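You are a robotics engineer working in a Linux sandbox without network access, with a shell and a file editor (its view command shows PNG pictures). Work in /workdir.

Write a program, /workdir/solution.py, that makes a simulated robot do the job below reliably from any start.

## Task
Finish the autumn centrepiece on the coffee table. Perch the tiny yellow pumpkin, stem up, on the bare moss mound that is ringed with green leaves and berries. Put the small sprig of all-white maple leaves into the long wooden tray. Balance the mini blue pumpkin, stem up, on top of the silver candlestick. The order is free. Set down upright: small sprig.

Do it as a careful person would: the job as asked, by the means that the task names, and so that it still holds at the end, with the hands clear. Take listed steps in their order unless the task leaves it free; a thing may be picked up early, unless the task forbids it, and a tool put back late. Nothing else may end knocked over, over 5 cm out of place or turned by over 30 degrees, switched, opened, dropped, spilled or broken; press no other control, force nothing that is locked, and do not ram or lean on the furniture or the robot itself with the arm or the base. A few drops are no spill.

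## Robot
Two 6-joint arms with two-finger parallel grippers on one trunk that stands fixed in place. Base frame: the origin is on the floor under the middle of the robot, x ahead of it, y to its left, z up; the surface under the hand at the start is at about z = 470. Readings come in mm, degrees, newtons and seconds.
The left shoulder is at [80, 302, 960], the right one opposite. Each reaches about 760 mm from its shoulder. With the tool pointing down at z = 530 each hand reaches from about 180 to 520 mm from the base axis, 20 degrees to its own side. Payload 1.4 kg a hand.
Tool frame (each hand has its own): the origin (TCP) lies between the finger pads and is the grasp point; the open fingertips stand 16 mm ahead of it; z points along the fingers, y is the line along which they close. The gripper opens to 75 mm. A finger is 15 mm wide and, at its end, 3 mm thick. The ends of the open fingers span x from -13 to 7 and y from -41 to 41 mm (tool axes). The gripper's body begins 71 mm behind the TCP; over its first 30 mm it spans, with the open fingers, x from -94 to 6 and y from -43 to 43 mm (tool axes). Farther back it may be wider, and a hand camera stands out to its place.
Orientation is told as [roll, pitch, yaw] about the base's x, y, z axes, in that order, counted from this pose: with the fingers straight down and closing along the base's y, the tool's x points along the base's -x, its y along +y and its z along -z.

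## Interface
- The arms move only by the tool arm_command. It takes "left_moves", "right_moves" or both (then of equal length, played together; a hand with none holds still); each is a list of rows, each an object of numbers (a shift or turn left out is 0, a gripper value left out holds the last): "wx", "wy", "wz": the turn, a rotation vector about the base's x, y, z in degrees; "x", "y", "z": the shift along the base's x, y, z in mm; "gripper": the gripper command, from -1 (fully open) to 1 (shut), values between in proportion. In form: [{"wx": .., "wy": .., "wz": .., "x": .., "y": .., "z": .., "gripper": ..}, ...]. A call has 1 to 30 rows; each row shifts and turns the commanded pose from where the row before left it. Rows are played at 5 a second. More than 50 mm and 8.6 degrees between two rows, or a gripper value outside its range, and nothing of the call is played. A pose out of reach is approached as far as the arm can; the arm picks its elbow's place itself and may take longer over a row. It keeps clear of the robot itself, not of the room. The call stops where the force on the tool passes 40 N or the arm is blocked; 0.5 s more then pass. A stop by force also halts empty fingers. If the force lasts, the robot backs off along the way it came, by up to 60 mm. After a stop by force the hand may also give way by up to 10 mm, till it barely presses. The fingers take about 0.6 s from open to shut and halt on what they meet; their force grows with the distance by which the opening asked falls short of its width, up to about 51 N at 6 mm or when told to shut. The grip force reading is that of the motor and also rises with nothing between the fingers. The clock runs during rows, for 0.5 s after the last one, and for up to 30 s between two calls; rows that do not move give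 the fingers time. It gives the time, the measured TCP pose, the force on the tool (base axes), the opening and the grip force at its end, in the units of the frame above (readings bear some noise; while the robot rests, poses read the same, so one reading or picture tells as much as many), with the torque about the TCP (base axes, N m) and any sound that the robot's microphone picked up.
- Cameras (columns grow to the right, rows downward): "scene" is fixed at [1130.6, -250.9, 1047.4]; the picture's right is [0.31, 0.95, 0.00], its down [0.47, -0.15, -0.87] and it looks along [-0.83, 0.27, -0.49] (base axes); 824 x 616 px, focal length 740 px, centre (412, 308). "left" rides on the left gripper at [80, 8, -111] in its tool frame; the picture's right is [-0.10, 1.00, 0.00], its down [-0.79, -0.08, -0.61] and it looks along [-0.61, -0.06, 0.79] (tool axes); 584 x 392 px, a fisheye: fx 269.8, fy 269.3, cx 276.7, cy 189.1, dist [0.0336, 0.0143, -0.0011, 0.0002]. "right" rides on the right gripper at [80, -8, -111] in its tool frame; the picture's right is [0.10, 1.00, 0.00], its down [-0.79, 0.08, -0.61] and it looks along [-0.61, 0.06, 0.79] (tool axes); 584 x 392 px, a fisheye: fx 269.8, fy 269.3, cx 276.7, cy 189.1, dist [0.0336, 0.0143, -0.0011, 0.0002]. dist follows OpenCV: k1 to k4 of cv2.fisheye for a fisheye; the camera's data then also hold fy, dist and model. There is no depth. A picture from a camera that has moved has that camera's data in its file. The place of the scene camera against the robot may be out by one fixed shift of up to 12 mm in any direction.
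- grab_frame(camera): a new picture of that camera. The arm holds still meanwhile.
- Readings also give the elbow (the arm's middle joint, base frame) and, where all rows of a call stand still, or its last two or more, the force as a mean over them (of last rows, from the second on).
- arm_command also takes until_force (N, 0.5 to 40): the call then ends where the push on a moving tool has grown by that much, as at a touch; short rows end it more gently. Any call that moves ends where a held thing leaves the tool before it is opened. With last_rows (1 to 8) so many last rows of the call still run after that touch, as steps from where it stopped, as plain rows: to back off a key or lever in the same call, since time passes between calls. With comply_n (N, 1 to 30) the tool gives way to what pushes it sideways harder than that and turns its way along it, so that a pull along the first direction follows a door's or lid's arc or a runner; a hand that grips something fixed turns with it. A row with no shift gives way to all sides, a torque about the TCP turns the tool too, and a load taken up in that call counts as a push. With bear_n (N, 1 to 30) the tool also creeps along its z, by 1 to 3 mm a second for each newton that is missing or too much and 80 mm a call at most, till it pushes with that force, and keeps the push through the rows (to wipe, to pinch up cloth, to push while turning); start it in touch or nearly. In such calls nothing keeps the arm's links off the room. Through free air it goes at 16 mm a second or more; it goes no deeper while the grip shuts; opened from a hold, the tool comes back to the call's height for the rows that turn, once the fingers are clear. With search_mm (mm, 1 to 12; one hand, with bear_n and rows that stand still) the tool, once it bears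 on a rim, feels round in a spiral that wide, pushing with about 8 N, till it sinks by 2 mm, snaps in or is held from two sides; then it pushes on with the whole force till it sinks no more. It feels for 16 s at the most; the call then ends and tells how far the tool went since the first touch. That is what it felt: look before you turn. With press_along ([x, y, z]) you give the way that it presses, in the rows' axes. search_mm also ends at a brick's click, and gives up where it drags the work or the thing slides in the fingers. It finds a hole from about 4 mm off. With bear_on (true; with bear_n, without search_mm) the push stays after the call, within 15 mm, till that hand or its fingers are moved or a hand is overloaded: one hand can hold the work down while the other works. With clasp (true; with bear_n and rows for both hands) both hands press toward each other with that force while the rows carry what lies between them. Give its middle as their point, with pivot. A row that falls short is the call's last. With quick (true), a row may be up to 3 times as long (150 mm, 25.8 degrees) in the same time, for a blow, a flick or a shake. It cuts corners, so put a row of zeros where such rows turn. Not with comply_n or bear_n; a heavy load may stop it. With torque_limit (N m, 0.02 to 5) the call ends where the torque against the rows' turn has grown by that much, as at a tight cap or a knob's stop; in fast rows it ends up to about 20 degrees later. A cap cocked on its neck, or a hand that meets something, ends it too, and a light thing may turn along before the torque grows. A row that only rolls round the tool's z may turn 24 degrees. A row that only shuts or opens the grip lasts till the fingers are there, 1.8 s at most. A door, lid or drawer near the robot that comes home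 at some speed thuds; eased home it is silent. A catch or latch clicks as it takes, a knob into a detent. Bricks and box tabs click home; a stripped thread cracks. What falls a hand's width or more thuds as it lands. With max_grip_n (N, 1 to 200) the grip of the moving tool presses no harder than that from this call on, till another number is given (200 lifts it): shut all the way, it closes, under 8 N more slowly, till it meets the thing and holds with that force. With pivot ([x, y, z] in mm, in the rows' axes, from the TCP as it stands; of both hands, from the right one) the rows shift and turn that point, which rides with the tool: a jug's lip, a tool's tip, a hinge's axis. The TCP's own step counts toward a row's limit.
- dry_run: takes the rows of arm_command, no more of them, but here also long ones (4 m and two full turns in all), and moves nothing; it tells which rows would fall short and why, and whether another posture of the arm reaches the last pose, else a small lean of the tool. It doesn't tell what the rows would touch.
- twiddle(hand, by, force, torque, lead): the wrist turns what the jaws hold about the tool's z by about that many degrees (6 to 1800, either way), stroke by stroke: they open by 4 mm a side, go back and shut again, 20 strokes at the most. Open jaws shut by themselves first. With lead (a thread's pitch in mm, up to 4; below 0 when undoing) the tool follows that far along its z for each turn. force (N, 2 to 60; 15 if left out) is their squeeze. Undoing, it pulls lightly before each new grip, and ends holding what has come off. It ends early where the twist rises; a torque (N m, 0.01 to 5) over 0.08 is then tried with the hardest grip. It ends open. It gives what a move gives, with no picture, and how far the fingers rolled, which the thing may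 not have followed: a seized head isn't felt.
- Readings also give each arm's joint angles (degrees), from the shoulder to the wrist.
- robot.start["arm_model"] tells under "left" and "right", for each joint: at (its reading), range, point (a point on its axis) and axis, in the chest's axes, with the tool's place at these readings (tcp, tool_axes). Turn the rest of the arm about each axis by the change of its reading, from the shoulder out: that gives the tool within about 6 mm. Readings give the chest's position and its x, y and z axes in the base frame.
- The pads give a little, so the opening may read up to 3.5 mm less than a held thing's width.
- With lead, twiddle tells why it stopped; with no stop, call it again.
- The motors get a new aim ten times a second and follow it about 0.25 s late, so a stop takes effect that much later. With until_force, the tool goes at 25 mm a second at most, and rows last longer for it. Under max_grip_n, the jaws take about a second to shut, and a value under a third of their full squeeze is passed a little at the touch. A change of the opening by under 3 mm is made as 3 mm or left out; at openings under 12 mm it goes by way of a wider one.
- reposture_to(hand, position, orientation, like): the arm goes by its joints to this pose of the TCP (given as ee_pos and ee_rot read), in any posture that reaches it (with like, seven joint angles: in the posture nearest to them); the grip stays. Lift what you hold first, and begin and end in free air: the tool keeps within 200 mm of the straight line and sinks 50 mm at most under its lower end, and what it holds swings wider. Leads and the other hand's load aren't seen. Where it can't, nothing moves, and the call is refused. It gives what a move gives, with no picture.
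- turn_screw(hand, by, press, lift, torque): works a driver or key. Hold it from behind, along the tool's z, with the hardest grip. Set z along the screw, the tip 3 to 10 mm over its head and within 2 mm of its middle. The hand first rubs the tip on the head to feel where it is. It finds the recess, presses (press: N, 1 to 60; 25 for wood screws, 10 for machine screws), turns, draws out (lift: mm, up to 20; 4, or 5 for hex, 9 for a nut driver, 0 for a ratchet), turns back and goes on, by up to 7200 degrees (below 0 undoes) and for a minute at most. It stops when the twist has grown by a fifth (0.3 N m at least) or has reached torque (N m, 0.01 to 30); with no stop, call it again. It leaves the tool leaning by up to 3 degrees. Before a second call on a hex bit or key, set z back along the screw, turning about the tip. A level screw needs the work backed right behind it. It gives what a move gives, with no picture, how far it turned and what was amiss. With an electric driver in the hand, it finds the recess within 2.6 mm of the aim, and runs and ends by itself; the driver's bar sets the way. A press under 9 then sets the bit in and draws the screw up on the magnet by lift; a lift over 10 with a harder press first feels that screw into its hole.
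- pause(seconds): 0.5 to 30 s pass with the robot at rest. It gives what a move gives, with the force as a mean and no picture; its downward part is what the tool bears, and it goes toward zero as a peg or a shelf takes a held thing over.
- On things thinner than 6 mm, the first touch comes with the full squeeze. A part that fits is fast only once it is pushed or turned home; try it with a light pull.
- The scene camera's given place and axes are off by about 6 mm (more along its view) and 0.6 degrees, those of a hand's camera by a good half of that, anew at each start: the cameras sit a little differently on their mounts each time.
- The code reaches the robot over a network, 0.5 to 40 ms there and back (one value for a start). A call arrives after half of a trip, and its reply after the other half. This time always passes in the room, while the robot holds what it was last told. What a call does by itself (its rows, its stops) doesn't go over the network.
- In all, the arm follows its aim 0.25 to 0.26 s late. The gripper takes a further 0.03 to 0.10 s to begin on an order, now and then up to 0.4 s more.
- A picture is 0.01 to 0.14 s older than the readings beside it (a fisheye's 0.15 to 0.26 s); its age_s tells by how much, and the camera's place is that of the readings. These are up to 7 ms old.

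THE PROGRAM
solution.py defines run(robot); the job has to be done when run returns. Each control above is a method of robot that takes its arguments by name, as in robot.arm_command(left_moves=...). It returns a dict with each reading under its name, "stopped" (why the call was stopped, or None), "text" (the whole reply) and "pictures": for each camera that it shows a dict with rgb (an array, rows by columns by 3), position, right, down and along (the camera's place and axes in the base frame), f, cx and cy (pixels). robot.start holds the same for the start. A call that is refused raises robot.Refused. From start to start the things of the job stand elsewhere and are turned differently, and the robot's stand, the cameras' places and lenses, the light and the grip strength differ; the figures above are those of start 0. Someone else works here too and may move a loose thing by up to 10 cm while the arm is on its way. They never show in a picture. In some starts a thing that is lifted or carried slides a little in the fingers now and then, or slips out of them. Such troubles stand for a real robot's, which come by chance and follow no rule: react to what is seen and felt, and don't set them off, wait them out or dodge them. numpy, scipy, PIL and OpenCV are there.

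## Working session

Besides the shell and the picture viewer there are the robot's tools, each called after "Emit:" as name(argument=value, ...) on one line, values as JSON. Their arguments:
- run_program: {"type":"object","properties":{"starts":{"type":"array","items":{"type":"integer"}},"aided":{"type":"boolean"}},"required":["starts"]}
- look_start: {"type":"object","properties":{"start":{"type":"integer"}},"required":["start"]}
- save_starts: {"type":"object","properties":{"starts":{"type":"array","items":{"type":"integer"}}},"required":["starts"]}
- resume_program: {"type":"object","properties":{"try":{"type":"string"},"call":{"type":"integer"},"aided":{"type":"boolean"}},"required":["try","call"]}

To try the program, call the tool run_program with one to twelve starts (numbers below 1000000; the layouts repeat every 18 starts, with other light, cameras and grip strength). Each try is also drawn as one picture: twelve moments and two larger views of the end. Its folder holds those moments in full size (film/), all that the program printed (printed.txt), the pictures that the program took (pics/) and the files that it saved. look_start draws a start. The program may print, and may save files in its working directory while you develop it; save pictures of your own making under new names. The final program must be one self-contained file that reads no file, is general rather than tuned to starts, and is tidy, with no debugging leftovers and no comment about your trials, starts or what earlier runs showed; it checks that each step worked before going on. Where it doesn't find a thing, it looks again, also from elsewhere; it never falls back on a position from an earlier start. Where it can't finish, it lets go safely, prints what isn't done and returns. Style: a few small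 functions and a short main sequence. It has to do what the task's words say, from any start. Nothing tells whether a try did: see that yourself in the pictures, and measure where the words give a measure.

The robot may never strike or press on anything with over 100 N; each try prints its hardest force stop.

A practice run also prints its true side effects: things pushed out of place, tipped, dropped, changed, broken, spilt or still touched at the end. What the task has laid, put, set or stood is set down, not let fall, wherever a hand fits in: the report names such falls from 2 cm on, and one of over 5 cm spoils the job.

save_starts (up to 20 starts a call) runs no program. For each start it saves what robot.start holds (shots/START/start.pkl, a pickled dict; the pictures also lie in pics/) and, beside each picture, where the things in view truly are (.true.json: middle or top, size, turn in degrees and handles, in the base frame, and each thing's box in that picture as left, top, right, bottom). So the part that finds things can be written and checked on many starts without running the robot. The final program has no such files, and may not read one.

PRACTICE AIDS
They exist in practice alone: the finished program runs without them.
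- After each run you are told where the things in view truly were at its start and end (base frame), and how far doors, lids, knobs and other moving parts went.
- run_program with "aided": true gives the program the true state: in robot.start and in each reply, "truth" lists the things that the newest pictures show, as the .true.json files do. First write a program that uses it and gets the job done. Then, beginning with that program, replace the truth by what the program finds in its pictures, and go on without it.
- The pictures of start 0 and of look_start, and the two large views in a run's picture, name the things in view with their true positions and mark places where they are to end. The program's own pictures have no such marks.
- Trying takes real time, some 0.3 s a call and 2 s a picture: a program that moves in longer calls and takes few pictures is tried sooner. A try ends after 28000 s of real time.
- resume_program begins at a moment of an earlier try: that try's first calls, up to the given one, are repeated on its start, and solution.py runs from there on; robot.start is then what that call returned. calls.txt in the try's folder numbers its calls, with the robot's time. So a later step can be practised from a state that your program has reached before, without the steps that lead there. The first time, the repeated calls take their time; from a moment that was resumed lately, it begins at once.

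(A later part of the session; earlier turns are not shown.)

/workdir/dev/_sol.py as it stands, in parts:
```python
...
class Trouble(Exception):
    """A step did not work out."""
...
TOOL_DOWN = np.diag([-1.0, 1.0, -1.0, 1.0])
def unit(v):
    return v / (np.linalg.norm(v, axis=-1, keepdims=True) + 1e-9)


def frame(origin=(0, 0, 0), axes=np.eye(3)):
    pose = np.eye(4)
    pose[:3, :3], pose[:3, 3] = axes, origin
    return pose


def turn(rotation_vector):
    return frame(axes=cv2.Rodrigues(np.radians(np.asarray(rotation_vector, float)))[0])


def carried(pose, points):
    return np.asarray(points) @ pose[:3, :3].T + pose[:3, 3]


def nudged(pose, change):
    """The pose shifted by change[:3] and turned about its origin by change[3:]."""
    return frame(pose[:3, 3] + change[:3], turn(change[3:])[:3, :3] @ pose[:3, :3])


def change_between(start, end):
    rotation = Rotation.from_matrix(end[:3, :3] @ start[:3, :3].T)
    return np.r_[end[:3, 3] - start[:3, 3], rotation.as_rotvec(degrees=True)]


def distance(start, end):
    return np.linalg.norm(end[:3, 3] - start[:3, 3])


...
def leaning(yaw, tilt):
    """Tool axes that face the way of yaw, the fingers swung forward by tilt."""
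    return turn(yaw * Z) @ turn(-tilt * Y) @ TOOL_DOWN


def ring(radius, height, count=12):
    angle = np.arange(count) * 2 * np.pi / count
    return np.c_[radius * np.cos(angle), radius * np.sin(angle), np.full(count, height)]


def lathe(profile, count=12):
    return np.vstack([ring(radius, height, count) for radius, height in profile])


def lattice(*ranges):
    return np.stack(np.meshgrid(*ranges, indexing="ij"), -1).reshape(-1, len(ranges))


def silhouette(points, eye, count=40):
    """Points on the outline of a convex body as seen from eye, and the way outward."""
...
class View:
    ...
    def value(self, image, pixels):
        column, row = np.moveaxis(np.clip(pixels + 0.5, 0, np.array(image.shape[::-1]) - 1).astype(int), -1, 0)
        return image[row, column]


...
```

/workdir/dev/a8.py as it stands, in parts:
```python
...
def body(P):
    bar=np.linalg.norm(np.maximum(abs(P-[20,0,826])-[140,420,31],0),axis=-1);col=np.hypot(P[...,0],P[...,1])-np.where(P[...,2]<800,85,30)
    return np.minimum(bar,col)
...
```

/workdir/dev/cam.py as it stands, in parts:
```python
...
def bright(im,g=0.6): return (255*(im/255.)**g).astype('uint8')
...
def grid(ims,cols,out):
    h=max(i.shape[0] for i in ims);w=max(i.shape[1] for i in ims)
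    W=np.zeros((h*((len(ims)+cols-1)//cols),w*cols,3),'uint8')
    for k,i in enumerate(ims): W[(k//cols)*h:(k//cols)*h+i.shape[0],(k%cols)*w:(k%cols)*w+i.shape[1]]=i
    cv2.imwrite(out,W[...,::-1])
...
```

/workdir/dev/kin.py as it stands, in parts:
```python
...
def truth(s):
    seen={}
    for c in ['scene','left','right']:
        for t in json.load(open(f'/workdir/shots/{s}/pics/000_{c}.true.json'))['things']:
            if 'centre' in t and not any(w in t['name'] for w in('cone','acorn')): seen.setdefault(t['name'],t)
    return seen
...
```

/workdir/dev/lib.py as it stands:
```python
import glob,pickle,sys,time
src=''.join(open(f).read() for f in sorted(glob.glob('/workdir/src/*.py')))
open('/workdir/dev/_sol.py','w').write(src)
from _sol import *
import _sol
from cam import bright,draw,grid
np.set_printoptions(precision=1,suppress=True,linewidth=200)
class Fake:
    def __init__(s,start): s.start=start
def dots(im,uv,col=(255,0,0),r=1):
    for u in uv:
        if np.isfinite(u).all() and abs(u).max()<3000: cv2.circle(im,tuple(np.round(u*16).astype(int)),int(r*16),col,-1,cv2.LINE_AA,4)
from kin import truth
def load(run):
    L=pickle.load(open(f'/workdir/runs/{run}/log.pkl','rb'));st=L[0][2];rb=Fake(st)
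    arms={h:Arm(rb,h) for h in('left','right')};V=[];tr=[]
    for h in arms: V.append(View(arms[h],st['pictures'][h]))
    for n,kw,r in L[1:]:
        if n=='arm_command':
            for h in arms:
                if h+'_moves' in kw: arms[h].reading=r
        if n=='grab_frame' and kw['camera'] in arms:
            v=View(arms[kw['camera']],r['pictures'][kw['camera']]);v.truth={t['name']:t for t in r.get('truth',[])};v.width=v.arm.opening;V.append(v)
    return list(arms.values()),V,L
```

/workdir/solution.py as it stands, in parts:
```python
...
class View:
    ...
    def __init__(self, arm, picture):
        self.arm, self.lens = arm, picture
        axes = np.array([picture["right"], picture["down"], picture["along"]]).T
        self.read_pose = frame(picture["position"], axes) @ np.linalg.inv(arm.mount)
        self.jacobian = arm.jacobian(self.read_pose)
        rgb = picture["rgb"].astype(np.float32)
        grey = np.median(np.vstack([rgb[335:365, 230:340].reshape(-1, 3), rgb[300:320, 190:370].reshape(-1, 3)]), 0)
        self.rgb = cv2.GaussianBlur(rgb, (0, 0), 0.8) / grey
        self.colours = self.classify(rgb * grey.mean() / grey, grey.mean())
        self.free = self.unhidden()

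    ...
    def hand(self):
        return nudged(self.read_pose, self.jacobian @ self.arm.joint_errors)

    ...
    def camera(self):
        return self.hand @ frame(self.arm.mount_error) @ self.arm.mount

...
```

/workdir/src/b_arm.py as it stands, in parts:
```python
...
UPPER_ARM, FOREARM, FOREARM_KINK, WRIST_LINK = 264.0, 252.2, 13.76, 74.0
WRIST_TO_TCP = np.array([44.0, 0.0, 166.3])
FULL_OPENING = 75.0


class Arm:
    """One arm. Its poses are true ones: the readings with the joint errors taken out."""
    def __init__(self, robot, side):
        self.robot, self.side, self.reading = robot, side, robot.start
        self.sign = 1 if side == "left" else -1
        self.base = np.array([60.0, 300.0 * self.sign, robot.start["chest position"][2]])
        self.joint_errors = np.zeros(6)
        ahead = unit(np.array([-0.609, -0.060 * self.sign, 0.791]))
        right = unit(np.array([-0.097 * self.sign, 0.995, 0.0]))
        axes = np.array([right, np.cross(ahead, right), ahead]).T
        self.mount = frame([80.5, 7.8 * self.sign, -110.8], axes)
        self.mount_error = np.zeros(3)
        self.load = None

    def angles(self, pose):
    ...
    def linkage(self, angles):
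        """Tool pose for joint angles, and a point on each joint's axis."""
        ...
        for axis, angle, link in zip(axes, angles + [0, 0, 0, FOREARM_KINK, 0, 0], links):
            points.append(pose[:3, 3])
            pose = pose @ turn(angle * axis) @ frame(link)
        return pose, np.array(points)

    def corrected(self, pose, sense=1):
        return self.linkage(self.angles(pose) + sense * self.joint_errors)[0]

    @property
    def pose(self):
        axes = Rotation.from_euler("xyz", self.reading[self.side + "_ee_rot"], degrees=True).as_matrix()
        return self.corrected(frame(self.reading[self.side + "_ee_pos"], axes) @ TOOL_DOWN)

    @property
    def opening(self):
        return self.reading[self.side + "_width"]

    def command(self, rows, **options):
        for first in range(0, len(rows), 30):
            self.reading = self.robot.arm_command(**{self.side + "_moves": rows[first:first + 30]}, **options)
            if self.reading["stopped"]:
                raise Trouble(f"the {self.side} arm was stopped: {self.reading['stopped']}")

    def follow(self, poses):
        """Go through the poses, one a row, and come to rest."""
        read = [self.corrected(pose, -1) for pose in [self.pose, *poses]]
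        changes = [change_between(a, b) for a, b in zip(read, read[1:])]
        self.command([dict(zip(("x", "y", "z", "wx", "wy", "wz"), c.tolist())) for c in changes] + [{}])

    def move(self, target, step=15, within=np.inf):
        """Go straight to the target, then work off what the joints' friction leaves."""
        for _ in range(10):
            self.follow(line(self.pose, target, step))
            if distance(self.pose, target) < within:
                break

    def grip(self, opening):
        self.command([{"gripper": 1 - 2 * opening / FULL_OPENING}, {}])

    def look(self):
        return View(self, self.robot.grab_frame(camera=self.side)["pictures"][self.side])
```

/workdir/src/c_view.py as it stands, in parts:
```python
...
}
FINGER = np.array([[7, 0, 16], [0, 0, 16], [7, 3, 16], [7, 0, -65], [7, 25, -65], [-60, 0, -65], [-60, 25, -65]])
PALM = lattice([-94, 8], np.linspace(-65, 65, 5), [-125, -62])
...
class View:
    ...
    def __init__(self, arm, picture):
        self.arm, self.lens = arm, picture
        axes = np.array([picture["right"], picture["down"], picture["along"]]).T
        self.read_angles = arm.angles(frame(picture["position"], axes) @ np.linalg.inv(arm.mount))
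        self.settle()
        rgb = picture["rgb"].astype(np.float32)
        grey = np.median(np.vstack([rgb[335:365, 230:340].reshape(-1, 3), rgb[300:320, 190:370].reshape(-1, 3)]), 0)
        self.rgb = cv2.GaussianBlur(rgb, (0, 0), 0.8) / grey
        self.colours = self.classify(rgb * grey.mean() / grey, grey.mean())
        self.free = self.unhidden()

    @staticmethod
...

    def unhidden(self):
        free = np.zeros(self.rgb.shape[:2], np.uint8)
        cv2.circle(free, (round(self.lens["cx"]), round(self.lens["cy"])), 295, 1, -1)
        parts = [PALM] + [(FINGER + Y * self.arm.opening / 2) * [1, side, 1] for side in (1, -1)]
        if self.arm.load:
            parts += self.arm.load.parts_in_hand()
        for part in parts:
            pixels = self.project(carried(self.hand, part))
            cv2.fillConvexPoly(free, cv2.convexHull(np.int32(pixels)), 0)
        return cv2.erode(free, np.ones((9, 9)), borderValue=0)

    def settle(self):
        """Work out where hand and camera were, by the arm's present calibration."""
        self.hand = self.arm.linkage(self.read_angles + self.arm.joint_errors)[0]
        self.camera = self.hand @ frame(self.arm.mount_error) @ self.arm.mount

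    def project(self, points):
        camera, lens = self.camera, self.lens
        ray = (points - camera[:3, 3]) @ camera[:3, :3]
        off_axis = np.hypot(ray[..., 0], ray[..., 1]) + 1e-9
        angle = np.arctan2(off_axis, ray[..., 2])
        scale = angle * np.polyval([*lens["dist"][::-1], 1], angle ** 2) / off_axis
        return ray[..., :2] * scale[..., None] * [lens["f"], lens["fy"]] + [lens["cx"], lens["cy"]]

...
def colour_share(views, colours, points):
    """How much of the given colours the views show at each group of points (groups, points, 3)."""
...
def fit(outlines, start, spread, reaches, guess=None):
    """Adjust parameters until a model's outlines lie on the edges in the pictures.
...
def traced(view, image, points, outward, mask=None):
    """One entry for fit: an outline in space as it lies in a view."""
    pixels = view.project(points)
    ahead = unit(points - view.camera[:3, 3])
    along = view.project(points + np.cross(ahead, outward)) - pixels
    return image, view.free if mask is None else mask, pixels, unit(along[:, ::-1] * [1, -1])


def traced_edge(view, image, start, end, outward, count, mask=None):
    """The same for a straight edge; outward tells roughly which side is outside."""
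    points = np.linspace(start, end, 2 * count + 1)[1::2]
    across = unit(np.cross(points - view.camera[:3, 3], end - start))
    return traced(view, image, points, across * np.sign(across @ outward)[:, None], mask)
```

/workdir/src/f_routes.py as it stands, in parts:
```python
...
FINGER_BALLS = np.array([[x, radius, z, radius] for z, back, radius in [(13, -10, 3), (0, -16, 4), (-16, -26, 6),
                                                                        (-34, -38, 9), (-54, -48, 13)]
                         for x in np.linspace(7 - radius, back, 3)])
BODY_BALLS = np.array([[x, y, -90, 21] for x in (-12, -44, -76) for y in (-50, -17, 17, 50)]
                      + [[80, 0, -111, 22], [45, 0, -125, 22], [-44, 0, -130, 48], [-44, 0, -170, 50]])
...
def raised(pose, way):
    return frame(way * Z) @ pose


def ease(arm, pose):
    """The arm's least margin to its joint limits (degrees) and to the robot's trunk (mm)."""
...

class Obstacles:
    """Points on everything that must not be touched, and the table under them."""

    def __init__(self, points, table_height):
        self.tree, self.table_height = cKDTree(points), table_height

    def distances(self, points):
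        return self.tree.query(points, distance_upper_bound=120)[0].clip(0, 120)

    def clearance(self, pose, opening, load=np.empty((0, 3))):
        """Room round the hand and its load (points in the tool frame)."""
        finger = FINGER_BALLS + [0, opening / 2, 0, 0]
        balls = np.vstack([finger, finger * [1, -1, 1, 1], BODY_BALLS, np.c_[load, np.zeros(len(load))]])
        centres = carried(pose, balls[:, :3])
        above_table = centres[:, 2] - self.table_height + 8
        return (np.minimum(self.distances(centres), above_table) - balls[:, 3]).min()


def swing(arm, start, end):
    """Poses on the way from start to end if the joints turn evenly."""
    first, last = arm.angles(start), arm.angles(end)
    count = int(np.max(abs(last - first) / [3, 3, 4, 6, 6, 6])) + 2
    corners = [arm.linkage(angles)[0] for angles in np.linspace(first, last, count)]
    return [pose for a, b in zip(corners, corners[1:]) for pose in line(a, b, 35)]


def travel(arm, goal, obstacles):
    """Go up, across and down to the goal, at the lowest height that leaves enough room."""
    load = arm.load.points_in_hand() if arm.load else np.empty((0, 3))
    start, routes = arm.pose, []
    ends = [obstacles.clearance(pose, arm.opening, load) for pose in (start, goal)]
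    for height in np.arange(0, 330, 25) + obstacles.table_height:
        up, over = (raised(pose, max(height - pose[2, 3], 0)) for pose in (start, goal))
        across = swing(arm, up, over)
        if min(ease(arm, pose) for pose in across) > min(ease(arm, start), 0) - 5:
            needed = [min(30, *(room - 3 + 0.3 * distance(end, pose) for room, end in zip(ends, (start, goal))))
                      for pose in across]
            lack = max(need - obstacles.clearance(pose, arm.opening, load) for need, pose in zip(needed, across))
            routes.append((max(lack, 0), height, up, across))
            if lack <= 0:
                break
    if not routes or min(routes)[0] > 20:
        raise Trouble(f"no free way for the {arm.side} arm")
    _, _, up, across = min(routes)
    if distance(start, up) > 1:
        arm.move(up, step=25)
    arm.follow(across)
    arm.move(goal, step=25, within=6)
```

```bash
cd /workdir; rm src/d_calib.py src/e_things.py; python - <<'E'
s=open('src/b_arm.py').read()
s=s.replace("FULL_OPENING = 75.0\n","WRIST_SAG = 0.8\nFULL_OPENING, GRIP_FORCE = 75.0, 35.0\n")
a=s.index('    def corrected');b=s.index('    @property\n    def pose')
s=s[:a]+'''    def corrected(self, pose, sense=1):
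        """The true pose for a read one, or with sense -1 the other way round."""
        angles = self.angles(pose)
        sag = WRIST_SAG * np.sin(np.radians(angles[1:4].sum() + FOREARM_KINK))
        return self.linkage(angles + sense * (self.joint_errors + [0, 0, 0, sag, 0, 0]))[0]

'''+s[b:]
s=s.replace('''self.command([{"gripper": 1 - 2 * opening / FULL_OPENING}, {}])''','''self.command([{"gripper": 1 - 2 * opening / FULL_OPENING}, {}], max_grip_n=GRIP_FORCE)''')
open('src/b_arm.py','w').write(s)
s=open('src/c_view.py').read()
s=s.replace('''self.read_angles = arm.angles(frame(picture["position"], axes) @ np.linalg.inv(arm.mount))''','''self.read_pose = frame(picture["position"], axes) @ np.linalg.inv(arm.mount)''')
s=s.replace("self.hand = self.arm.linkage(self.read_angles + self.arm.joint_errors)[0]","self.hand = self.arm.corrected(self.read_pose)")
a=s.index('    def unhidden');b=s.index('    def settle')
s=s[:a]+'''    def hide(self, points):
        """Leave out the part of the picture that a convex body covers."""
        outline = cv2.convexHull(np.int32(self.project(points)))
        cv2.fillConvexPoly(self.free, outline, 0)
        cv2.polylines(self.free, [outline], True, 0, 7)

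'''+s[b:]
s=s.replace("""        self.free = self.unhidden()
""","""        self.free = np.zeros(rgb.shape[:2], np.uint8)
        cv2.circle(self.free, (round(picture["cx"]), round(picture["cy"])), 290, 1, -1)
        self.free[:3], self.free[:, :3] = 0, 0
        finger = FINGER + Y * arm.opening / 2
        for part in (PALM, finger, finger * [1, -1, 1]):
            self.hide(carried(self.hand, part))
""")
s=s.replace("FINGER = np.array([[7, 0, 16], [0, 0, 16], [7, 3, 16], [7, 0, -65], [7, 25, -65], [-60, 0, -65], [-60, 25, -65]])","FINGER = np.array([[5, 0, 16], [-4, 0, 16], [7, 2, 13], [7, 0, -65], [7, 27, -65], [-60, 0, -65], [-60, 25, -65]])")
open('src/c_view.py','w').write(s)
E
cat > src/d_things.py <<'E'
# ---------------------------------------------------------------- things

TABLE_HEIGHT = 470.0


class Thing:
    """Something round, made of convex bodies that are given as (radius, height) profiles.

    It is searched for by its colours and measured by its outline, in a picture that is
    tinted to bring it out. Its pose has its origin in the middle of its foot.
    """

    opening = FULL_OPENING

    def __init__(self, name, colours, tint, profiles, bulk=()):
        self.name, self.colours, self.tint, self.pose = name, colours, tint, np.eye(4)
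        self.bodies = [lathe(profile, 60) for profile in profiles]
        self.cloud = lathe([point for profile in (*profiles, bulk) for point in profile], 20)
        self.radius, _, self.height = self.cloud.max(0)

    @property
    def place(self):
        return self.pose[:3, 3]

    def tinted(self, view):
        return view.rgb if self.tint is None else view.rgb @ np.float32(self.tint)

    def outlines(self, view, image, pose):
        return [traced(view, image, *silhouette(carried(pose, body), view.camera[:3, 3])) for body in self.bodies]

    def search(self, views, places):
        """Take the one of the places where the views show its colours best, if any does."""
        inside, outside = (np.vstack([ring(scale * body[:, 0].max(), body[:, 2].mean(), 10) for body in self.bodies])
                           @ self.pose[:3, :3].T for scale in (0.72, 1.5))
        score = colour_share(views, self.colours, places[:, None] + inside)
        places, score = places[score > 0.25], score[score > 0.25]
        score -= 0.7 * colour_share(views, self.colours, places[:, None] + outside)
        self.score = score.max(initial=0)
        if score.max(initial=0) < 0.25:
            return False
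        self.pose = frame(places[score.argmax()], self.pose[:3, :3])
        return True

    def measure(self, views, spread):
        """Shift it until its outline fits the views; tells how much of the outline does."""
        images = [self.tinted(view) for view in views]

        def outlines(shift):
            return [part for view, image in zip(views, images)
                    for part in self.outlines(view, image, frame(shift) @ self.pose)]

        shift, match = fit(outlines, np.zeros(3), spread, (10, 7, 5, 3, 3))
        self.pose = frame(shift) @ self.pose
        self.match = match
        return match

    def find(self, views, places):
        self.pose = frame(self.place)
        return self.search(views, places) and self.measure(views, [8, 8, 3]) > 0.25

    def track(self, view):
        """Bring its place up to date from a close view, where it should still be about the same."""
        before = self.pose
        nearby = self.place + lattice(np.arange(-39, 40, 3), np.arange(-39, 40, 3), [0])
        if not self.search([view], nearby) or self.measure([view], [5, 5, 2]) < 0.3 or distance(before, self.pose) > 30:
            raise Trouble(f"the {self.name} is not where it was")


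class Pumpkin(Thing):
    def __init__(self, name, colour, tint, radius, height):
        angle = np.radians(np.arange(-85, 86, 10))
        profile = np.c_[radius * np.cos(angle) ** 0.75, height / 2 * (1 + np.sign(angle) * abs(np.sin(angle)) ** 0.75)]
        super().__init__(name, [colour], tint, [profile], [(4, height + 10)])
        self.width = 2 * radius
        self.grips = [(frame((height / 2 + 1) * Z) @ leaning(0, tilt) @ frame([3, 0, -3]), (tilt - 12) ** 2 / 150)
                      for tilt in (-10, 0, 12, 20, 27, 33, 38, 42, 46)]

    def stances(self):
        return [self.pose @ turn(yaw * Z) for yaw in range(0, 360, 10)]


class Sprig(Thing):
    """A moss dome with three stiff leaves. It is held by the tallest leaf."""

    opening, width = 44.0, 0.0
    # the foot of each leaf's blade and its three main tips
    LEAVES = np.array([[(-34, -2, 77), (-37, 10, 124), (-68, -9, 91), (-3, 4, 92)],
                       [(3, -0.5, 67), (11, 13, 109), (32, -14, 84), (-25, 15, 82)],
                       [(35, 8, 52), (43, 23, 78), (55, 0, 64), (14, 22, 59)]])
    PINCH, PINCH_NORMAL = np.array([-44, 0.5, 97]), unit(np.array([-0.195, 0.937, -0.29]))

    def __init__(self):
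        super().__init__("white sprig", ["moss"], (-0.6, 1.6, -1.0),
                         [[(23.5, 5), (23.5, 20), (20.5, 33), (13, 44), (3, 49)]], [(34, 3)])
        feet, tips = self.LEAVES[:, :1], self.LEAVES[:, 1:]
        self.veins = np.vstack([(feet + share * (tips - feet)).reshape(-1, 3) for share in (0.25, 0.5, 0.7, 0.85)])
        self.cloud = np.vstack([self.cloud, self.veins, self.LEAVES.reshape(-1, 3)])
        self.grips = []
        for angle, side in product((-15, 0, 15, 30, 45, 60), (1, -1)):
            down = unit(np.cross(self.PINCH_NORMAL, np.cross(self.PINCH_NORMAL, Z)))
            ahead, across = carried(turn(-angle * self.PINCH_NORMAL), down), side * self.PINCH_NORMAL
            axes = np.array([np.cross(across, ahead), across, ahead]).T
            self.grips.append((frame(self.PINCH, axes) @ frame([3, 0, -2]), (angle - 20) ** 2 / 300))

    def stances(self):
        return [self.pose]

    def find(self, views, places):
        if not super().find(views, places):
            return False
        poses = [self.pose @ turn(yaw * Z) for yaw in range(0, 360, 2)]
        score = colour_share(views, ["pale"], np.array([carried(pose, self.veins) for pose in poses]))
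        self.pose = poses[np.convolve(np.tile(score, 3), np.hanning(9), "same")[180:360].argmax()]
        self.leaf_score = np.round(score, 2)
        return score.max() > 0.35


class Tray:
    """The long wooden tray; its pose has its origin under its middle."""

    HALF, RIM, FLOOR = np.array([105.0, 350.0, 0.0]), 42.0, 8.0
    name, pose = "wooden tray", None

    def tinted(self, view):
        return view.rgb @ np.float32([-0.3, 1.6, -1.0])

    def outlines(self, view, image, pose):
        """The foot of the walls that face the camera and the top of the others."""
        eye = carried(np.linalg.inv(pose), view.camera[:3, 3])
        parts = []
        for out, along, count in [(X, Y, 36), (-X, Y, 36), (Y, X, 12), (-Y, X, 12)]:
            facing = (eye - out * self.HALF) @ out > 0
            middle = out * self.HALF + (0 if facing else self.RIM) * Z
            ends = carried(pose, [middle - along * self.HALF, middle + along * self.HALF])
            parts.append(traced_edge(view, image, *ends, pose[:3, :3] @ (out + (-Z if facing else Z)), count))
        return parts

    def border(self, margin, height, step):
        x, y, _ = self.HALF + margin
        return np.vstack([lattice([-x, x], np.arange(-y, y + 1, step), [height]),
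                          lattice(np.arange(-x, x + 1, step), [-y, y], [height])])

    def search(self, views):
        """Look for a wood-coloured oblong with no wood round it."""
        places = lattice(np.arange(350, 800, 12), np.arange(-400, 400, 12), [TABLE_HEIGHT])
        best = 0.3
        for yaw in range(-20, 21, 5):
            inner, outer = (colour_share(views, ["wood", "cone"],
                                         places[:, None] + carried(turn(yaw * Z), self.border(margin, 25, 80)))
                            for margin in (-22, 28))
            if max(inner - outer) > best:
                best, self.pose = max(inner - outer), frame(places[np.argmax(inner - outer)]) @ turn(yaw * Z)
        return self.pose is not None

    def depth(self, points):
        """How far inside its outline points lie, seen from above."""
        return (self.HALF - abs(carried(np.linalg.inv(self.pose), points)))[..., :2].min(-1)

    def floor(self, step):
        x, y, _ = self.HALF - 30
        return carried(self.pose, lattice(np.arange(-x, x + 1, step), np.arange(-y, y + 1, step), [self.FLOOR]))

    def map(self, views):
        """Points on its walls and in its contents: wherever no view sees through to bare wood."""
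        spots = np.vstack([self.floor(7) + height * Z for height in range(12, 160, 7)])
        filled = colour_share(views, ["pale", "green", "moss", "cone"], spots[:, None]) > 0.62
        return np.vstack([spots[filled], carried(self.pose, self.border(-4, self.RIM, 8))])


E
cat > src/e_calib.py <<'E'
# ---------------------------------------------------------------- calibration

# the outline of an open finger as its camera sees it: start, end and the way outward
FINGER_EDGES = [((-3.9, 37.5, 16), (-18.9, 37.5, 0), -Y), ((-18.9, 37.5, 0), (-34.1, 37.5, -25), -Y),
                ((7, 38.9, 13), (7, 44.8, -16), Y), ((7, 44.8, -16), (7, 57.3, -45), Y),
                ((5.1, 37.7, 16), (5.1, 38.7, 16), X + Z)]


def calibrate_mount(arm, views):
    """Find how the camera sits on the hand from the open fingers: they are grey in every view."""
    stack = np.array([view.rgb for view in views])
    fingers = -np.minimum(abs(np.diff(stack, axis=3)).sum(3).mean(0) + 0.5 * stack[..., 1].std(0), 0.45)
    view, everywhere = views[0], np.ones(fingers.shape)

    def outlines(shift):
        arm.mount_error = shift
        view.settle()
        return [traced_edge(view, fingers, *carried(view.hand, np.array([start, end]) * mirror),
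                            view.hand[:3, :3] @ (mirror * out), 10, everywhere)
                for start, end, out in FINGER_EDGES for mirror in (np.ones(3), np.array([1, -1, 1]))]

    outlines(fit(outlines, np.zeros(3), [2, 2, 2.5], (16, 12, 8, 5, 3, 3))[0])


def calibrate_joints(arms, views, marks, tinted, reaches):
    """Fit the arms' joint errors and the places of the marks, which stand on the table, to all views."""
    usual = [frame([350, 200 * arm.sign, 800]) @ TOOL_DOWN for arm in arms]
    images = [[tinted(mark, view) for mark in marks] for view in views]
    poses = [mark.pose @ frame((TABLE_HEIGHT - mark.pose[2, 3]) * Z) for mark in marks]

    def outlines(x):
        for arm, pose, error in zip(arms, usual, x[:12].reshape(2, 6)):
            arm.joint_errors = arm.angles(nudged(pose, error)) - arm.angles(pose)
        for mark, pose, shift in zip(marks, poses, x[14:].reshape(-1, 2)):
            mark.pose = frame([*shift, x[12]]) @ pose @ turn(x[13] * Z)
        for view in views:
            view.settle()
        return [part for view, row in zip(views, images) for mark, image in zip(marks, row)
                for part in mark.outlines(view, image, mark.pose)]

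    spread = 2 * [1.5, 1.5, 1.5, 2.5, 2.5, 2.5] + [0.5, 5] + [50, 50] * len(marks)
    guess = np.zeros(len(spread))
    guess[:12] = np.ravel([change_between(pose, arm.linkage(arm.angles(pose) + arm.joint_errors)[0])
                           for arm, pose in zip(arms, usual)])
    x, match = fit(outlines, 0 * guess, spread, reaches, guess)
    outlines(x)
    return match


E
python - <<'E'
s=open('/workdir/src/f_routes.py').read()
a=s.index('class Obstacles');b=s.index('def swing')
s=s[:a]+'''def hand_balls(opening, load=np.empty((0, 3))):
    """Balls that fill the hand and its load, in the tool frame."""
    finger = FINGER_BALLS + [0, opening / 2, 0, 0]
    return np.vstack([finger, finger * [1, -1, 1, 1], BODY_BALLS, np.c_[load, np.zeros(len(load))]])


def gaps(obstacles, pose, balls):
    """The room round each ball. The table is flat and well known, so it may be passed closer."""
    centres = carried(pose, balls[:, :3])
    above_table = centres[:, 2] - balls[:, 3] - TABLE_HEIGHT
    return np.minimum(obstacles.query(centres, distance_upper_bound=100)[0] - balls[:, 3], 3 * above_table + 12)


'''+s[b:]
a=s.index('def travel')
s=s[:a]+'''def travel(arm, goal, obstacles):
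    """Go up, across and down to the goal: with a load as low as leaves room, without one high."""
    balls = hand_balls(arm.opening, carried(arm.hold, arm.load.cloud)) if arm.load else hand_balls(arm.opening)
    start, routes = arm.pose, []
    ends = [(end, gaps(obstacles, end, balls).min()) for end in (start, goal)]
    for height in TABLE_HEIGHT + np.arange(0 if arm.load else 200, 330, 25):
        up, over = (raised(end, max(height - end[2, 3], 0)) for end in (start, goal))
        across = swing(arm, up, over)
        if min(ease(arm, pose) for pose in across) > min(ease(arm, start), 0) - 5:
            lack = max(min(35, *(room - 3 + 0.3 * distance(end, pose) for end, room in ends))
                       - gaps(obstacles, pose, balls).min() for pose in across)
            routes.append((max(lack, 0), height, up, across))
            if lack <= 0:
                break
    if not routes or min(routes)[0] > 20:
        raise Trouble(f"there is no free way for the {arm.side} arm")
    _, _, up, across = min(routes)
    if distance(start, up) > 1:
        arm.move(up, step=25)
    arm.follow(across)
    arm.move(goal, step=25, within=6)


'''
open('/workdir/src/f_routes.py','w').write(s)
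s=open('/workdir/src/b_arm.py').read()
s=s.replace("        self.load = None\n","        self.load, self.hold = None, None\n")
open('/workdir/src/b_arm.py','w').write(s)
E
cat > src/g_scene.py <<'E'
# ---------------------------------------------------------------- the scene

# x, y, z, yaw and tilt of the left hand; the right one mirrors them
LOOKOUTS = [(330, 430, 750, 15, -6), (320, 200, 740, -10, -6), (360, -10, 730, -35, 12),
            (470, 130, 700, -25, 32), (430, 230, 700, 30, 25), (450, 380, 700, -35, 20)]
PARKING = (290, 480, 800, 20, 0)


class Scene:
    """The two arms and what they know of the table."""

    def __init__(self, robot):
        self.arms = [Arm(robot, side) for side in ("left", "right")]
        self.tray, self.sprig = Tray(), Sprig()
        self.yellow = Pumpkin("yellow pumpkin", "yellow", (0.3, 1.0, -1.3), 25.4, 39)
        self.blue = Pumpkin("blue pumpkin", "blue", (-1.5, 0.5, 1.0), 29.0, 45)
        self.candlestick = Thing("candlestick", ["pale"], None, [[(44.6, 0), (44.6, 3)], [(21.3, 140)]],
                                 [(28, 14)] + [(15, height) for height in range(24, 140, 9)])
        self.mound = Thing("moss mound", ["moss"], (-0.3, 1.6, -1.3), [[(27.3, 64)]])
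        self.loose = [self.sprig, self.yellow, self.blue, self.candlestick]
        self.fixed, self.views = np.zeros((1, 3)), []

    def obstacles(self, *but):
        but += tuple(arm.load for arm in self.arms)
        return cKDTree(np.vstack([self.fixed] + [carried(thing.pose, thing.cloud)
                                                 for thing in self.loose if thing not in but]))

    def go(self, arm, x, y, z, yaw, tilt):
        travel(arm, frame([x, y * arm.sign, z]) @ leaning(yaw * arm.sign, tilt), self.obstacles())

    def make_way(self, arm):
        """Park the other arm."""
        for other in self.arms:
            if other is not arm and distance(other.pose, frame(np.multiply(PARKING[:3], [1, other.sign, 1]))) > 40:
                self.go(other, *PARKING)

    def tour(self, arm):
        """Views of the table from all lookouts of one arm."""
        self.make_way(arm)
        views = []
        for lookout in LOOKOUTS:
            self.go(arm, *lookout)
            views.append(arm.look())
            if arm.load:
                views[-1].hide(carried(views[-1].hand @ arm.hold, arm.load.cloud))
        return views

    def places(self):
        """Where a loose thing could be: on the table, on the tray's floor or on its support."""
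        table = lattice(np.arange(150, 820, 8), np.arange(-680, 680, 8), [TABLE_HEIGHT])
        floor = self.tray.floor(8)
        floor = floor[np.linalg.norm(floor - self.mound.place, axis=1) > 45]
        tops = [support.place + lattice([-8, 0, 8], [-8, 0, 8], [support.height])
                for support in (self.mound, self.candlestick)]
        return np.vstack([table[self.tray.depth(table) < -15], floor, *tops])

    def survey(self):
        """Look at everything with both hands, calibrate on it and map the tray."""
        for arm in self.arms[::-1]:
            views = self.tour(arm)
            calibrate_mount(arm, views)
            self.views += views
        self.understand()

    def understand(self):
        for view in self.views:
            view.settle()
        if not self.tray.search(self.views):
            raise Trouble("the tray was not found")
        calibrate_joints(self.arms, self.views, [self.tray], lambda _, view: cv2.GaussianBlur(
            1 - view.colours["table"] - view.colours["sheen"], (0, 0), 3), (30, 24, 16, 10, 8))
        marks = [thing for thing in self.loose[1:] if thing.find(self.views, self.places())]
        self.match = calibrate_joints(self.arms, self.views, [self.tray, *marks], lambda mark, view: mark.tinted(view), (7, 5, 3))
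        self.mound.find(self.views, self.tray.floor(6))
        self.fixed = self.tray.map(self.views)
        over_mound = self.fixed - self.mound.place
        self.fixed = self.fixed[(np.hypot(*over_mound.T[:2]) > 32) | (over_mound[:, 2] < self.mound.height)]
        self.sprig.find(self.views, self.places())


E
cat > dev/t_det.py <<'E'
from lib import *
NM=dict(blue='mini pumpkin',yellow='tiny yellow pumpkin',candlestick='candlestick',mound='moss mound with leaves and berries',sprig='white leaf pick')
def true_place(T,k):
    t=T[NM[k]];p=np.array([*t['centre'][:2],t['foot_top_z'][0]+(k=='sprig')])
    if k=='mound': p+=[6,-8,1]
    if k=='sprig': p+=carried(turn(t['yaw']*Z),[9.9,-2.1,0])
    return p
def scene_of(run,n=12):
    arms,V,L=load(run);sc=Scene(Fake(L[0][2]));sc.arms=arms;sc.views=V[2:2+n]
    for a in arms: calibrate_mount(a,[v for v in sc.views if v.arm is a])
    sc.understand();return sc,V,L
if __name__=='__main__':
  for run in sys.argv[1:]:
    t=time.time();sc,V,L=scene_of(run);s=int(run.split('start')[1]);T=truth(s%18);o=''
    tc=np.array(T['moss mound with leaves and berries']['centre'][:2])+[2,-284];off=sc.tray.pose[:3,3]-[*tc,470]
    for k in NM: th=getattr(sc,k);o+=f'{k[0]} {th.score:.2f} {th.match:.2f} {th.place-true_place(T,k)-off*[1,1,0]} '
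    yaw=np.degrees(np.arctan2(sc.sprig.pose[1,0],sc.sprig.pose[0,0]))
    print(s,off,round(sc.match,2),o,'yaw',round((yaw-T['white leaf pick']['yaw']+180)%360-180),sc.sprig.leaf_score.max(),len(sc.fixed),round(time.time()-t),flush=True)
    for v in sc.views: v.colours={k:c.astype('float16') for k,c in v.colours.items() if k in('table','sheen')};v.rgb=None;v.lens={k:w for k,w in v.lens.items() if k!='rgb'}
    for a in sc.arms: a.robot=None;a.reading={k:w for k,w in a.reading.items() if k!='pictures'}
    pickle.dump(sc,open(f'/tmp/scene{s}.pkl','wb'))
E
python dev/t_det.py 008_start{0,2,3,5,8} > /tmp/a 2>&1 & python dev/t_det.py 008_start{9,11,14,15,16} > /tmp/b 2>&1; wait; cat /tmp/a /tmp/b
```

```text
Traceback (most recent call last):
  File "/workdir/dev/t_det.py", line 1, in <module>
    from lib import *
  File "/workdir/dev/lib.py", line 7, in <module>
    np.set_printoptions(precision=1,suppress=True,linewidth=200)
    ^^
NameError: name 'np' is not defined
9 [-0.9 -4.3 -0.4] 0.8 b 0.81 0.81 [ 2.6  2.2 -0.4] y 0.77 0.74 [ 1.4  2.5 -0.4] c 0.70 0.70 [ 0.5  1.2 -0.4] m 0.81 0.82 [-1.2  4.1 -5.7] s 0.56 0.59 [ 259.5 -377.     5.9]  yaw 14 0.19 28207 8
11 [-5.8 -5.4 -0.7] 0.73 b 0.86 0.75 [ 2.   2.  -0.7] y 0.39 0.70 [-1.5  1.5 -0.7] c 0.75 0.62 [ 2.7  0.6 -0.7] m 0.67 0.68 [-0.8  4.7 -4.7] s 0.64 0.68 [-3.   3.6 -2.5]  yaw 0 0.84 16112 8
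14 [-5.4  0.8 -0.2] 0.81 b 0.69 0.73 [ 0.  -0.9 -0.2] y 0.77 0.92 [ 2.5 -0.3 -0.2] c 0.68 0.72 [ 0.8 -1.5 -0.2] m 0.75 0.70 [-1.2  0.4 -4.7] s 0.42 0.63 [-3.8 -6.  -4.2]  yaw 2 0.7 16255 8
15 [ -7.8 -13.6  -1. ] 0.78 b 0.82 0.77 [-2.1  6.1 -1. ] y 0.91 0.78 [ 4.8  7.8 -1. ] c 0.80 0.75 [-4.5  6.7 -1. ] m 0.92 0.74 [ 8.2  3.  -4.3] s 0.56 0.55 [229.3  65.   10.9]  yaw 70 0.77 17288 8
16 [-9.9  1.5 -0.4] 0.77 b 0.87 0.81 [ 0.3 -0.7 -0.4] y 0.85 0.80 [-2.2 -0.6 -0.4] c 0.56 0.59 [ 1.5 -2.3 -0.4] m 0.64 0.64 [-0.9  3.2 -5.1] s 0.58 0.78 [-4.  -3.5 -1.7]  yaw 0 0.92 15834 8
```

```bash
cd /workdir; python - <<'E'
s=open('dev/lib.py').read()
s=s.replace("open('/workdir/dev/_sol.py','w').write(src)","import os\nif open('/workdir/dev/_sol.py').read()!=src:\n    open(f'/tmp/_sol{os.getpid()}','w').write(src);os.system(f'cp /tmp/_sol{os.getpid()} /workdir/dev/_s{os.getpid()}; mv /workdir/dev/_s{os.getpid()} /workdir/dev/_sol.py')")
open('dev/lib.py','w').write(s)
E
cat > dev/t_map.py <<'E'
from lib import *
def hmap(sc):
    P=carried(np.linalg.inv(sc.tray.pose),sc.fixed);H=np.zeros((32,104))
    i=np.clip(((P[:,0]+112)/7).astype(int),0,31);j=np.clip(((P[:,1]+364)/7).astype(int),0,103);np.maximum.at(H,(i,j),P[:,2])
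    return cv2.resize(cv2.applyColorMap((H*255/170).clip(0,255).astype('uint8'),cv2.COLORMAP_JET)[...,::-1],None,fx=5,fy=5,interpolation=cv2.INTER_NEAREST)
if __name__=='__main__': grid([hmap(pickle.load(open(f'/tmp/scene{s}.pkl','rb'))) for s in sys.argv[1:]],3,'pics/m.png')
E
python dev/t_det.py 008_start{0,2,3} > /tmp/a 2>&1 & python dev/t_det.py 008_start{5,8} > /tmp/b 2>&1; wait; cat /tmp/a /tmp/b; python dev/t_map.py 0 2 3 5 8 9 11 14 15
```

```text
0 [-18.5  11.8  -1.3] 0.69 b 0.87 0.69 [ 1.  -4.6 -1.3] y 0.70 0.66 [-7.1 -2.8 -1.3] c 0.58 0.58 [ 4.3 -3.1 -1.3] m 0.77 0.66 [-3.6  2.2 -4.1] s 0.42 0.63 [-4.  -8.   3.1]  yaw 0 0.86 15372 8
2 [-8.6 -6.2 -0.6] 0.79 b 0.88 0.87 [ 1.5  3.3 -0.6] y 0.92 0.90 [ 3.8 -0.1 -0.6] c 0.64 0.67 [ 1.6  4.4 -0.6] m 0.86 0.77 [ 1.3  2.4 -2.4] s 0.63 0.78 [0.4 8.4 1.9]  yaw -1 0.65 16061 7
3 [-5.1 -9.4 -0.5] 0.8 b 0.91 0.82 [-1.4  6.7 -0.5] y 0.91 0.90 [ 2.5  2.6 -0.5] c 0.70 0.72 [-0.   4.  -0.5] m 0.64 0.49 [ 1.7  4.5 -3.1] s 0.66 0.76 [-1.2  5.  -2.6]  yaw -2 0.81 16786 7
5 [-5.6  9.  -0.9] 0.78 b 0.89 0.88 [-0.7 -5.2 -0.9] y 0.87 0.84 [-3.5 -4.5 -0.9] c 0.66 0.71 [ 3.5 -5.9 -0.9] m 0.87 0.71 [-5.8  1.2 -4.3] s 0.66 0.73 [-7.4 -3.8  2.4]  yaw 0 0.72 16534 8
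8 [ 1.2  3.4 -0.6] 0.72 b 0.79 0.79 [-0.9 -0.8 -0.6] y 0.88 0.81 [-3.6 -2.5 -0.6] c 0.60 0.60 [-1.  -2.5 -0.6] m 0.86 0.81 [-3.2  1.  -1.6] s 0.55 0.60 [1.8 2.1 0.6]  yaw -2 0.43 15192 8
```

View /workdir/pics/m.png

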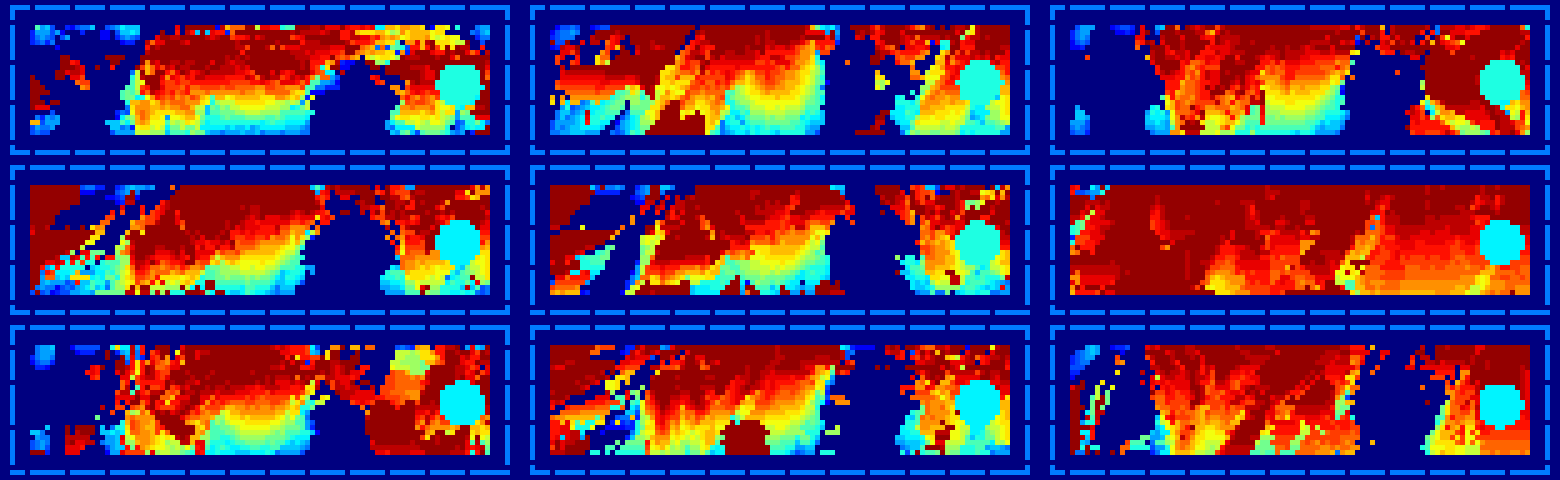

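```bash
cd /workdir; python - <<'E'
s=open('src/d_things.py').read()
a=s.index('    def map(self')
s=s[:a]+'''    def map(self, views):
        """Points on its walls and in its contents, which are taken to be about as tall as wide."""
        spots = self.floor(7, 14) + 22 * Z
        filled = colour_share(views, ["pale", "green", "moss", "cone"], spots[:, None]) > 0.6
        tops = np.minimum(cKDTree(spots[~filled]).query(spots)[0] * 3.2, 118)
        layers = [spots[filled & (tops >= rise)] + rise * Z for rise in range(-14, 119, 12)]
        return np.vstack([*layers, carried(self.pose, self.border(-4, self.RIM, 8))])


'''
s=s.replace('''    def floor(self, step):
        x, y, _ = self.HALF - 30''','''    def floor(self, step, margin=30):
        x, y, _ = self.HALF - margin''')
s=s.replace("self.radius, _, self.height = self.cloud.max(0)","self.height = np.vstack(self.bodies)[:, 2].max()")
open('src/d_things.py','w').write(s)
s=open('src/g_scene.py').read()
s=s.replace('''[[(27.3, 64)]])''','''[[(27.3, 63)]],
                           [(32, 10), (32, 35), (55, 70), (70, 85), (85, 100), (65, 115)])''')
a=s.index("        self.fixed = self.tray.map");b=s.index("        self.sprig.find(")
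s=s[:a]+'''        contents = self.tray.map(self.views)
        round_mound = contents - self.mound.place
        self.fixed = contents[(np.hypot(*round_mound.T[:2]) > 95) | (round_mound[:, 2] < 45)]
'''+s[b:]
s=s.replace("floor = floor[np.linalg.norm(floor - self.mound.place, axis=1) > 45]","floor = floor[self.obstacles(*self.loose).query(floor + 22 * Z)[0] > 15]")
s=s.replace("for thing in self.loose if thing not in but]))","for thing in (*self.loose, self.mound) if thing not in but]))")
open('src/g_scene.py','w').write(s)
E
python dev/t_det.py 008_start{0,2,3,5,8} > /tmp/a 2>&1 & python dev/t_det.py 008_start{9,11,14,15,16} > /tmp/b 2>&1; wait; cut -d' ' -f1 --complement /tmp/a /tmp/b | sed 's/.* s 0/s 0/'; cat > dev/t.py <<'E'
from lib import *
from t_det import *
from t_map import hmap
ims=[]
for run in('008_start15','008_start14'):
    sc,V,L=scene_of(run);th=sc.sprig;c=th.place+60*Z;C=[]
    for v in sc.views:
        u=v.project(c);d=np.linalg.norm(v.camera[:3,3]-c)
        if 25<u[1]<300 and 60<u[0]<530 and v.value(v.free,u): C.append((d,v,u))
    C.sort(key=lambda t:t[0])
    for d,v,u in (C+C)[:5]:
        r=int(270*90/d);u=u.round();k=312/(2*r+1);im=cv2.resize(cv2.getRectSubPix(bright(v.lens['rgb']),(2*r+1,2*r+1),tuple(u)),(312,312),interpolation=cv2.INTER_CUBIC)
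        f=lambda P:(v.project(carried(th.pose,P))-u+r+.5)*k-.5
        dots(im,f(ring(34,3,24)),(255,0,0),1);dots(im,f(th.LEAVES.reshape(-1,3)),(0,255,255),1.8);dots(im,f(th.PINCH[None]),(255,0,255),2.5)
        dots(im,(th.outlines(v,None,th.pose)[0][2]-u+r+.5)*k-.5,(255,255,0),.8)
        ims.append(im)
grid(ims,5,'pics/m2.png')
grid([hmap(pickle.load(open(f'/tmp/scene{s}.pkl','rb'))) for s in (0,2,3,5,8,9,11,14,15)],3,'pics/m.png')
cv2.imwrite('pics/m.png',np.vstack([cv2.imread('pics/m.png'),cv2.imread('pics/m2.png')]))
E
python dev/t.py
```

```text
s 0.42 0.63 [-4.  -8.   3.1]  yaw 0 0.86 7278 7
s 0.63 0.78 [0.4 8.4 1.9]  yaw -1 0.65 8216 7
s 0.66 0.76 [-1.2  5.  -2.6]  yaw -2 0.81 6753 7
s 0.66 0.73 [-7.4 -3.8  2.4]  yaw 0 0.72 8410 8
s 0.55 0.60 [1.8 2.1 0.6]  yaw -2 0.43 7034 8
s 0.56 0.82 [ 1.  -2.  -0.6]  yaw -2 0.73 10507 8
s 0.64 0.68 [-3.   3.6 -2.5]  yaw 0 0.84 6937 8
s 0.42 0.63 [-3.8 -6.  -4.2]  yaw 2 0.7 8004 7
s 0.51 0.73 [ 7.2  9.4 -1.7]  yaw -2 0.86 7377 8
s 0.58 0.78 [-4.  -3.5 -1.7]  yaw 0 0.92 7118 8
```

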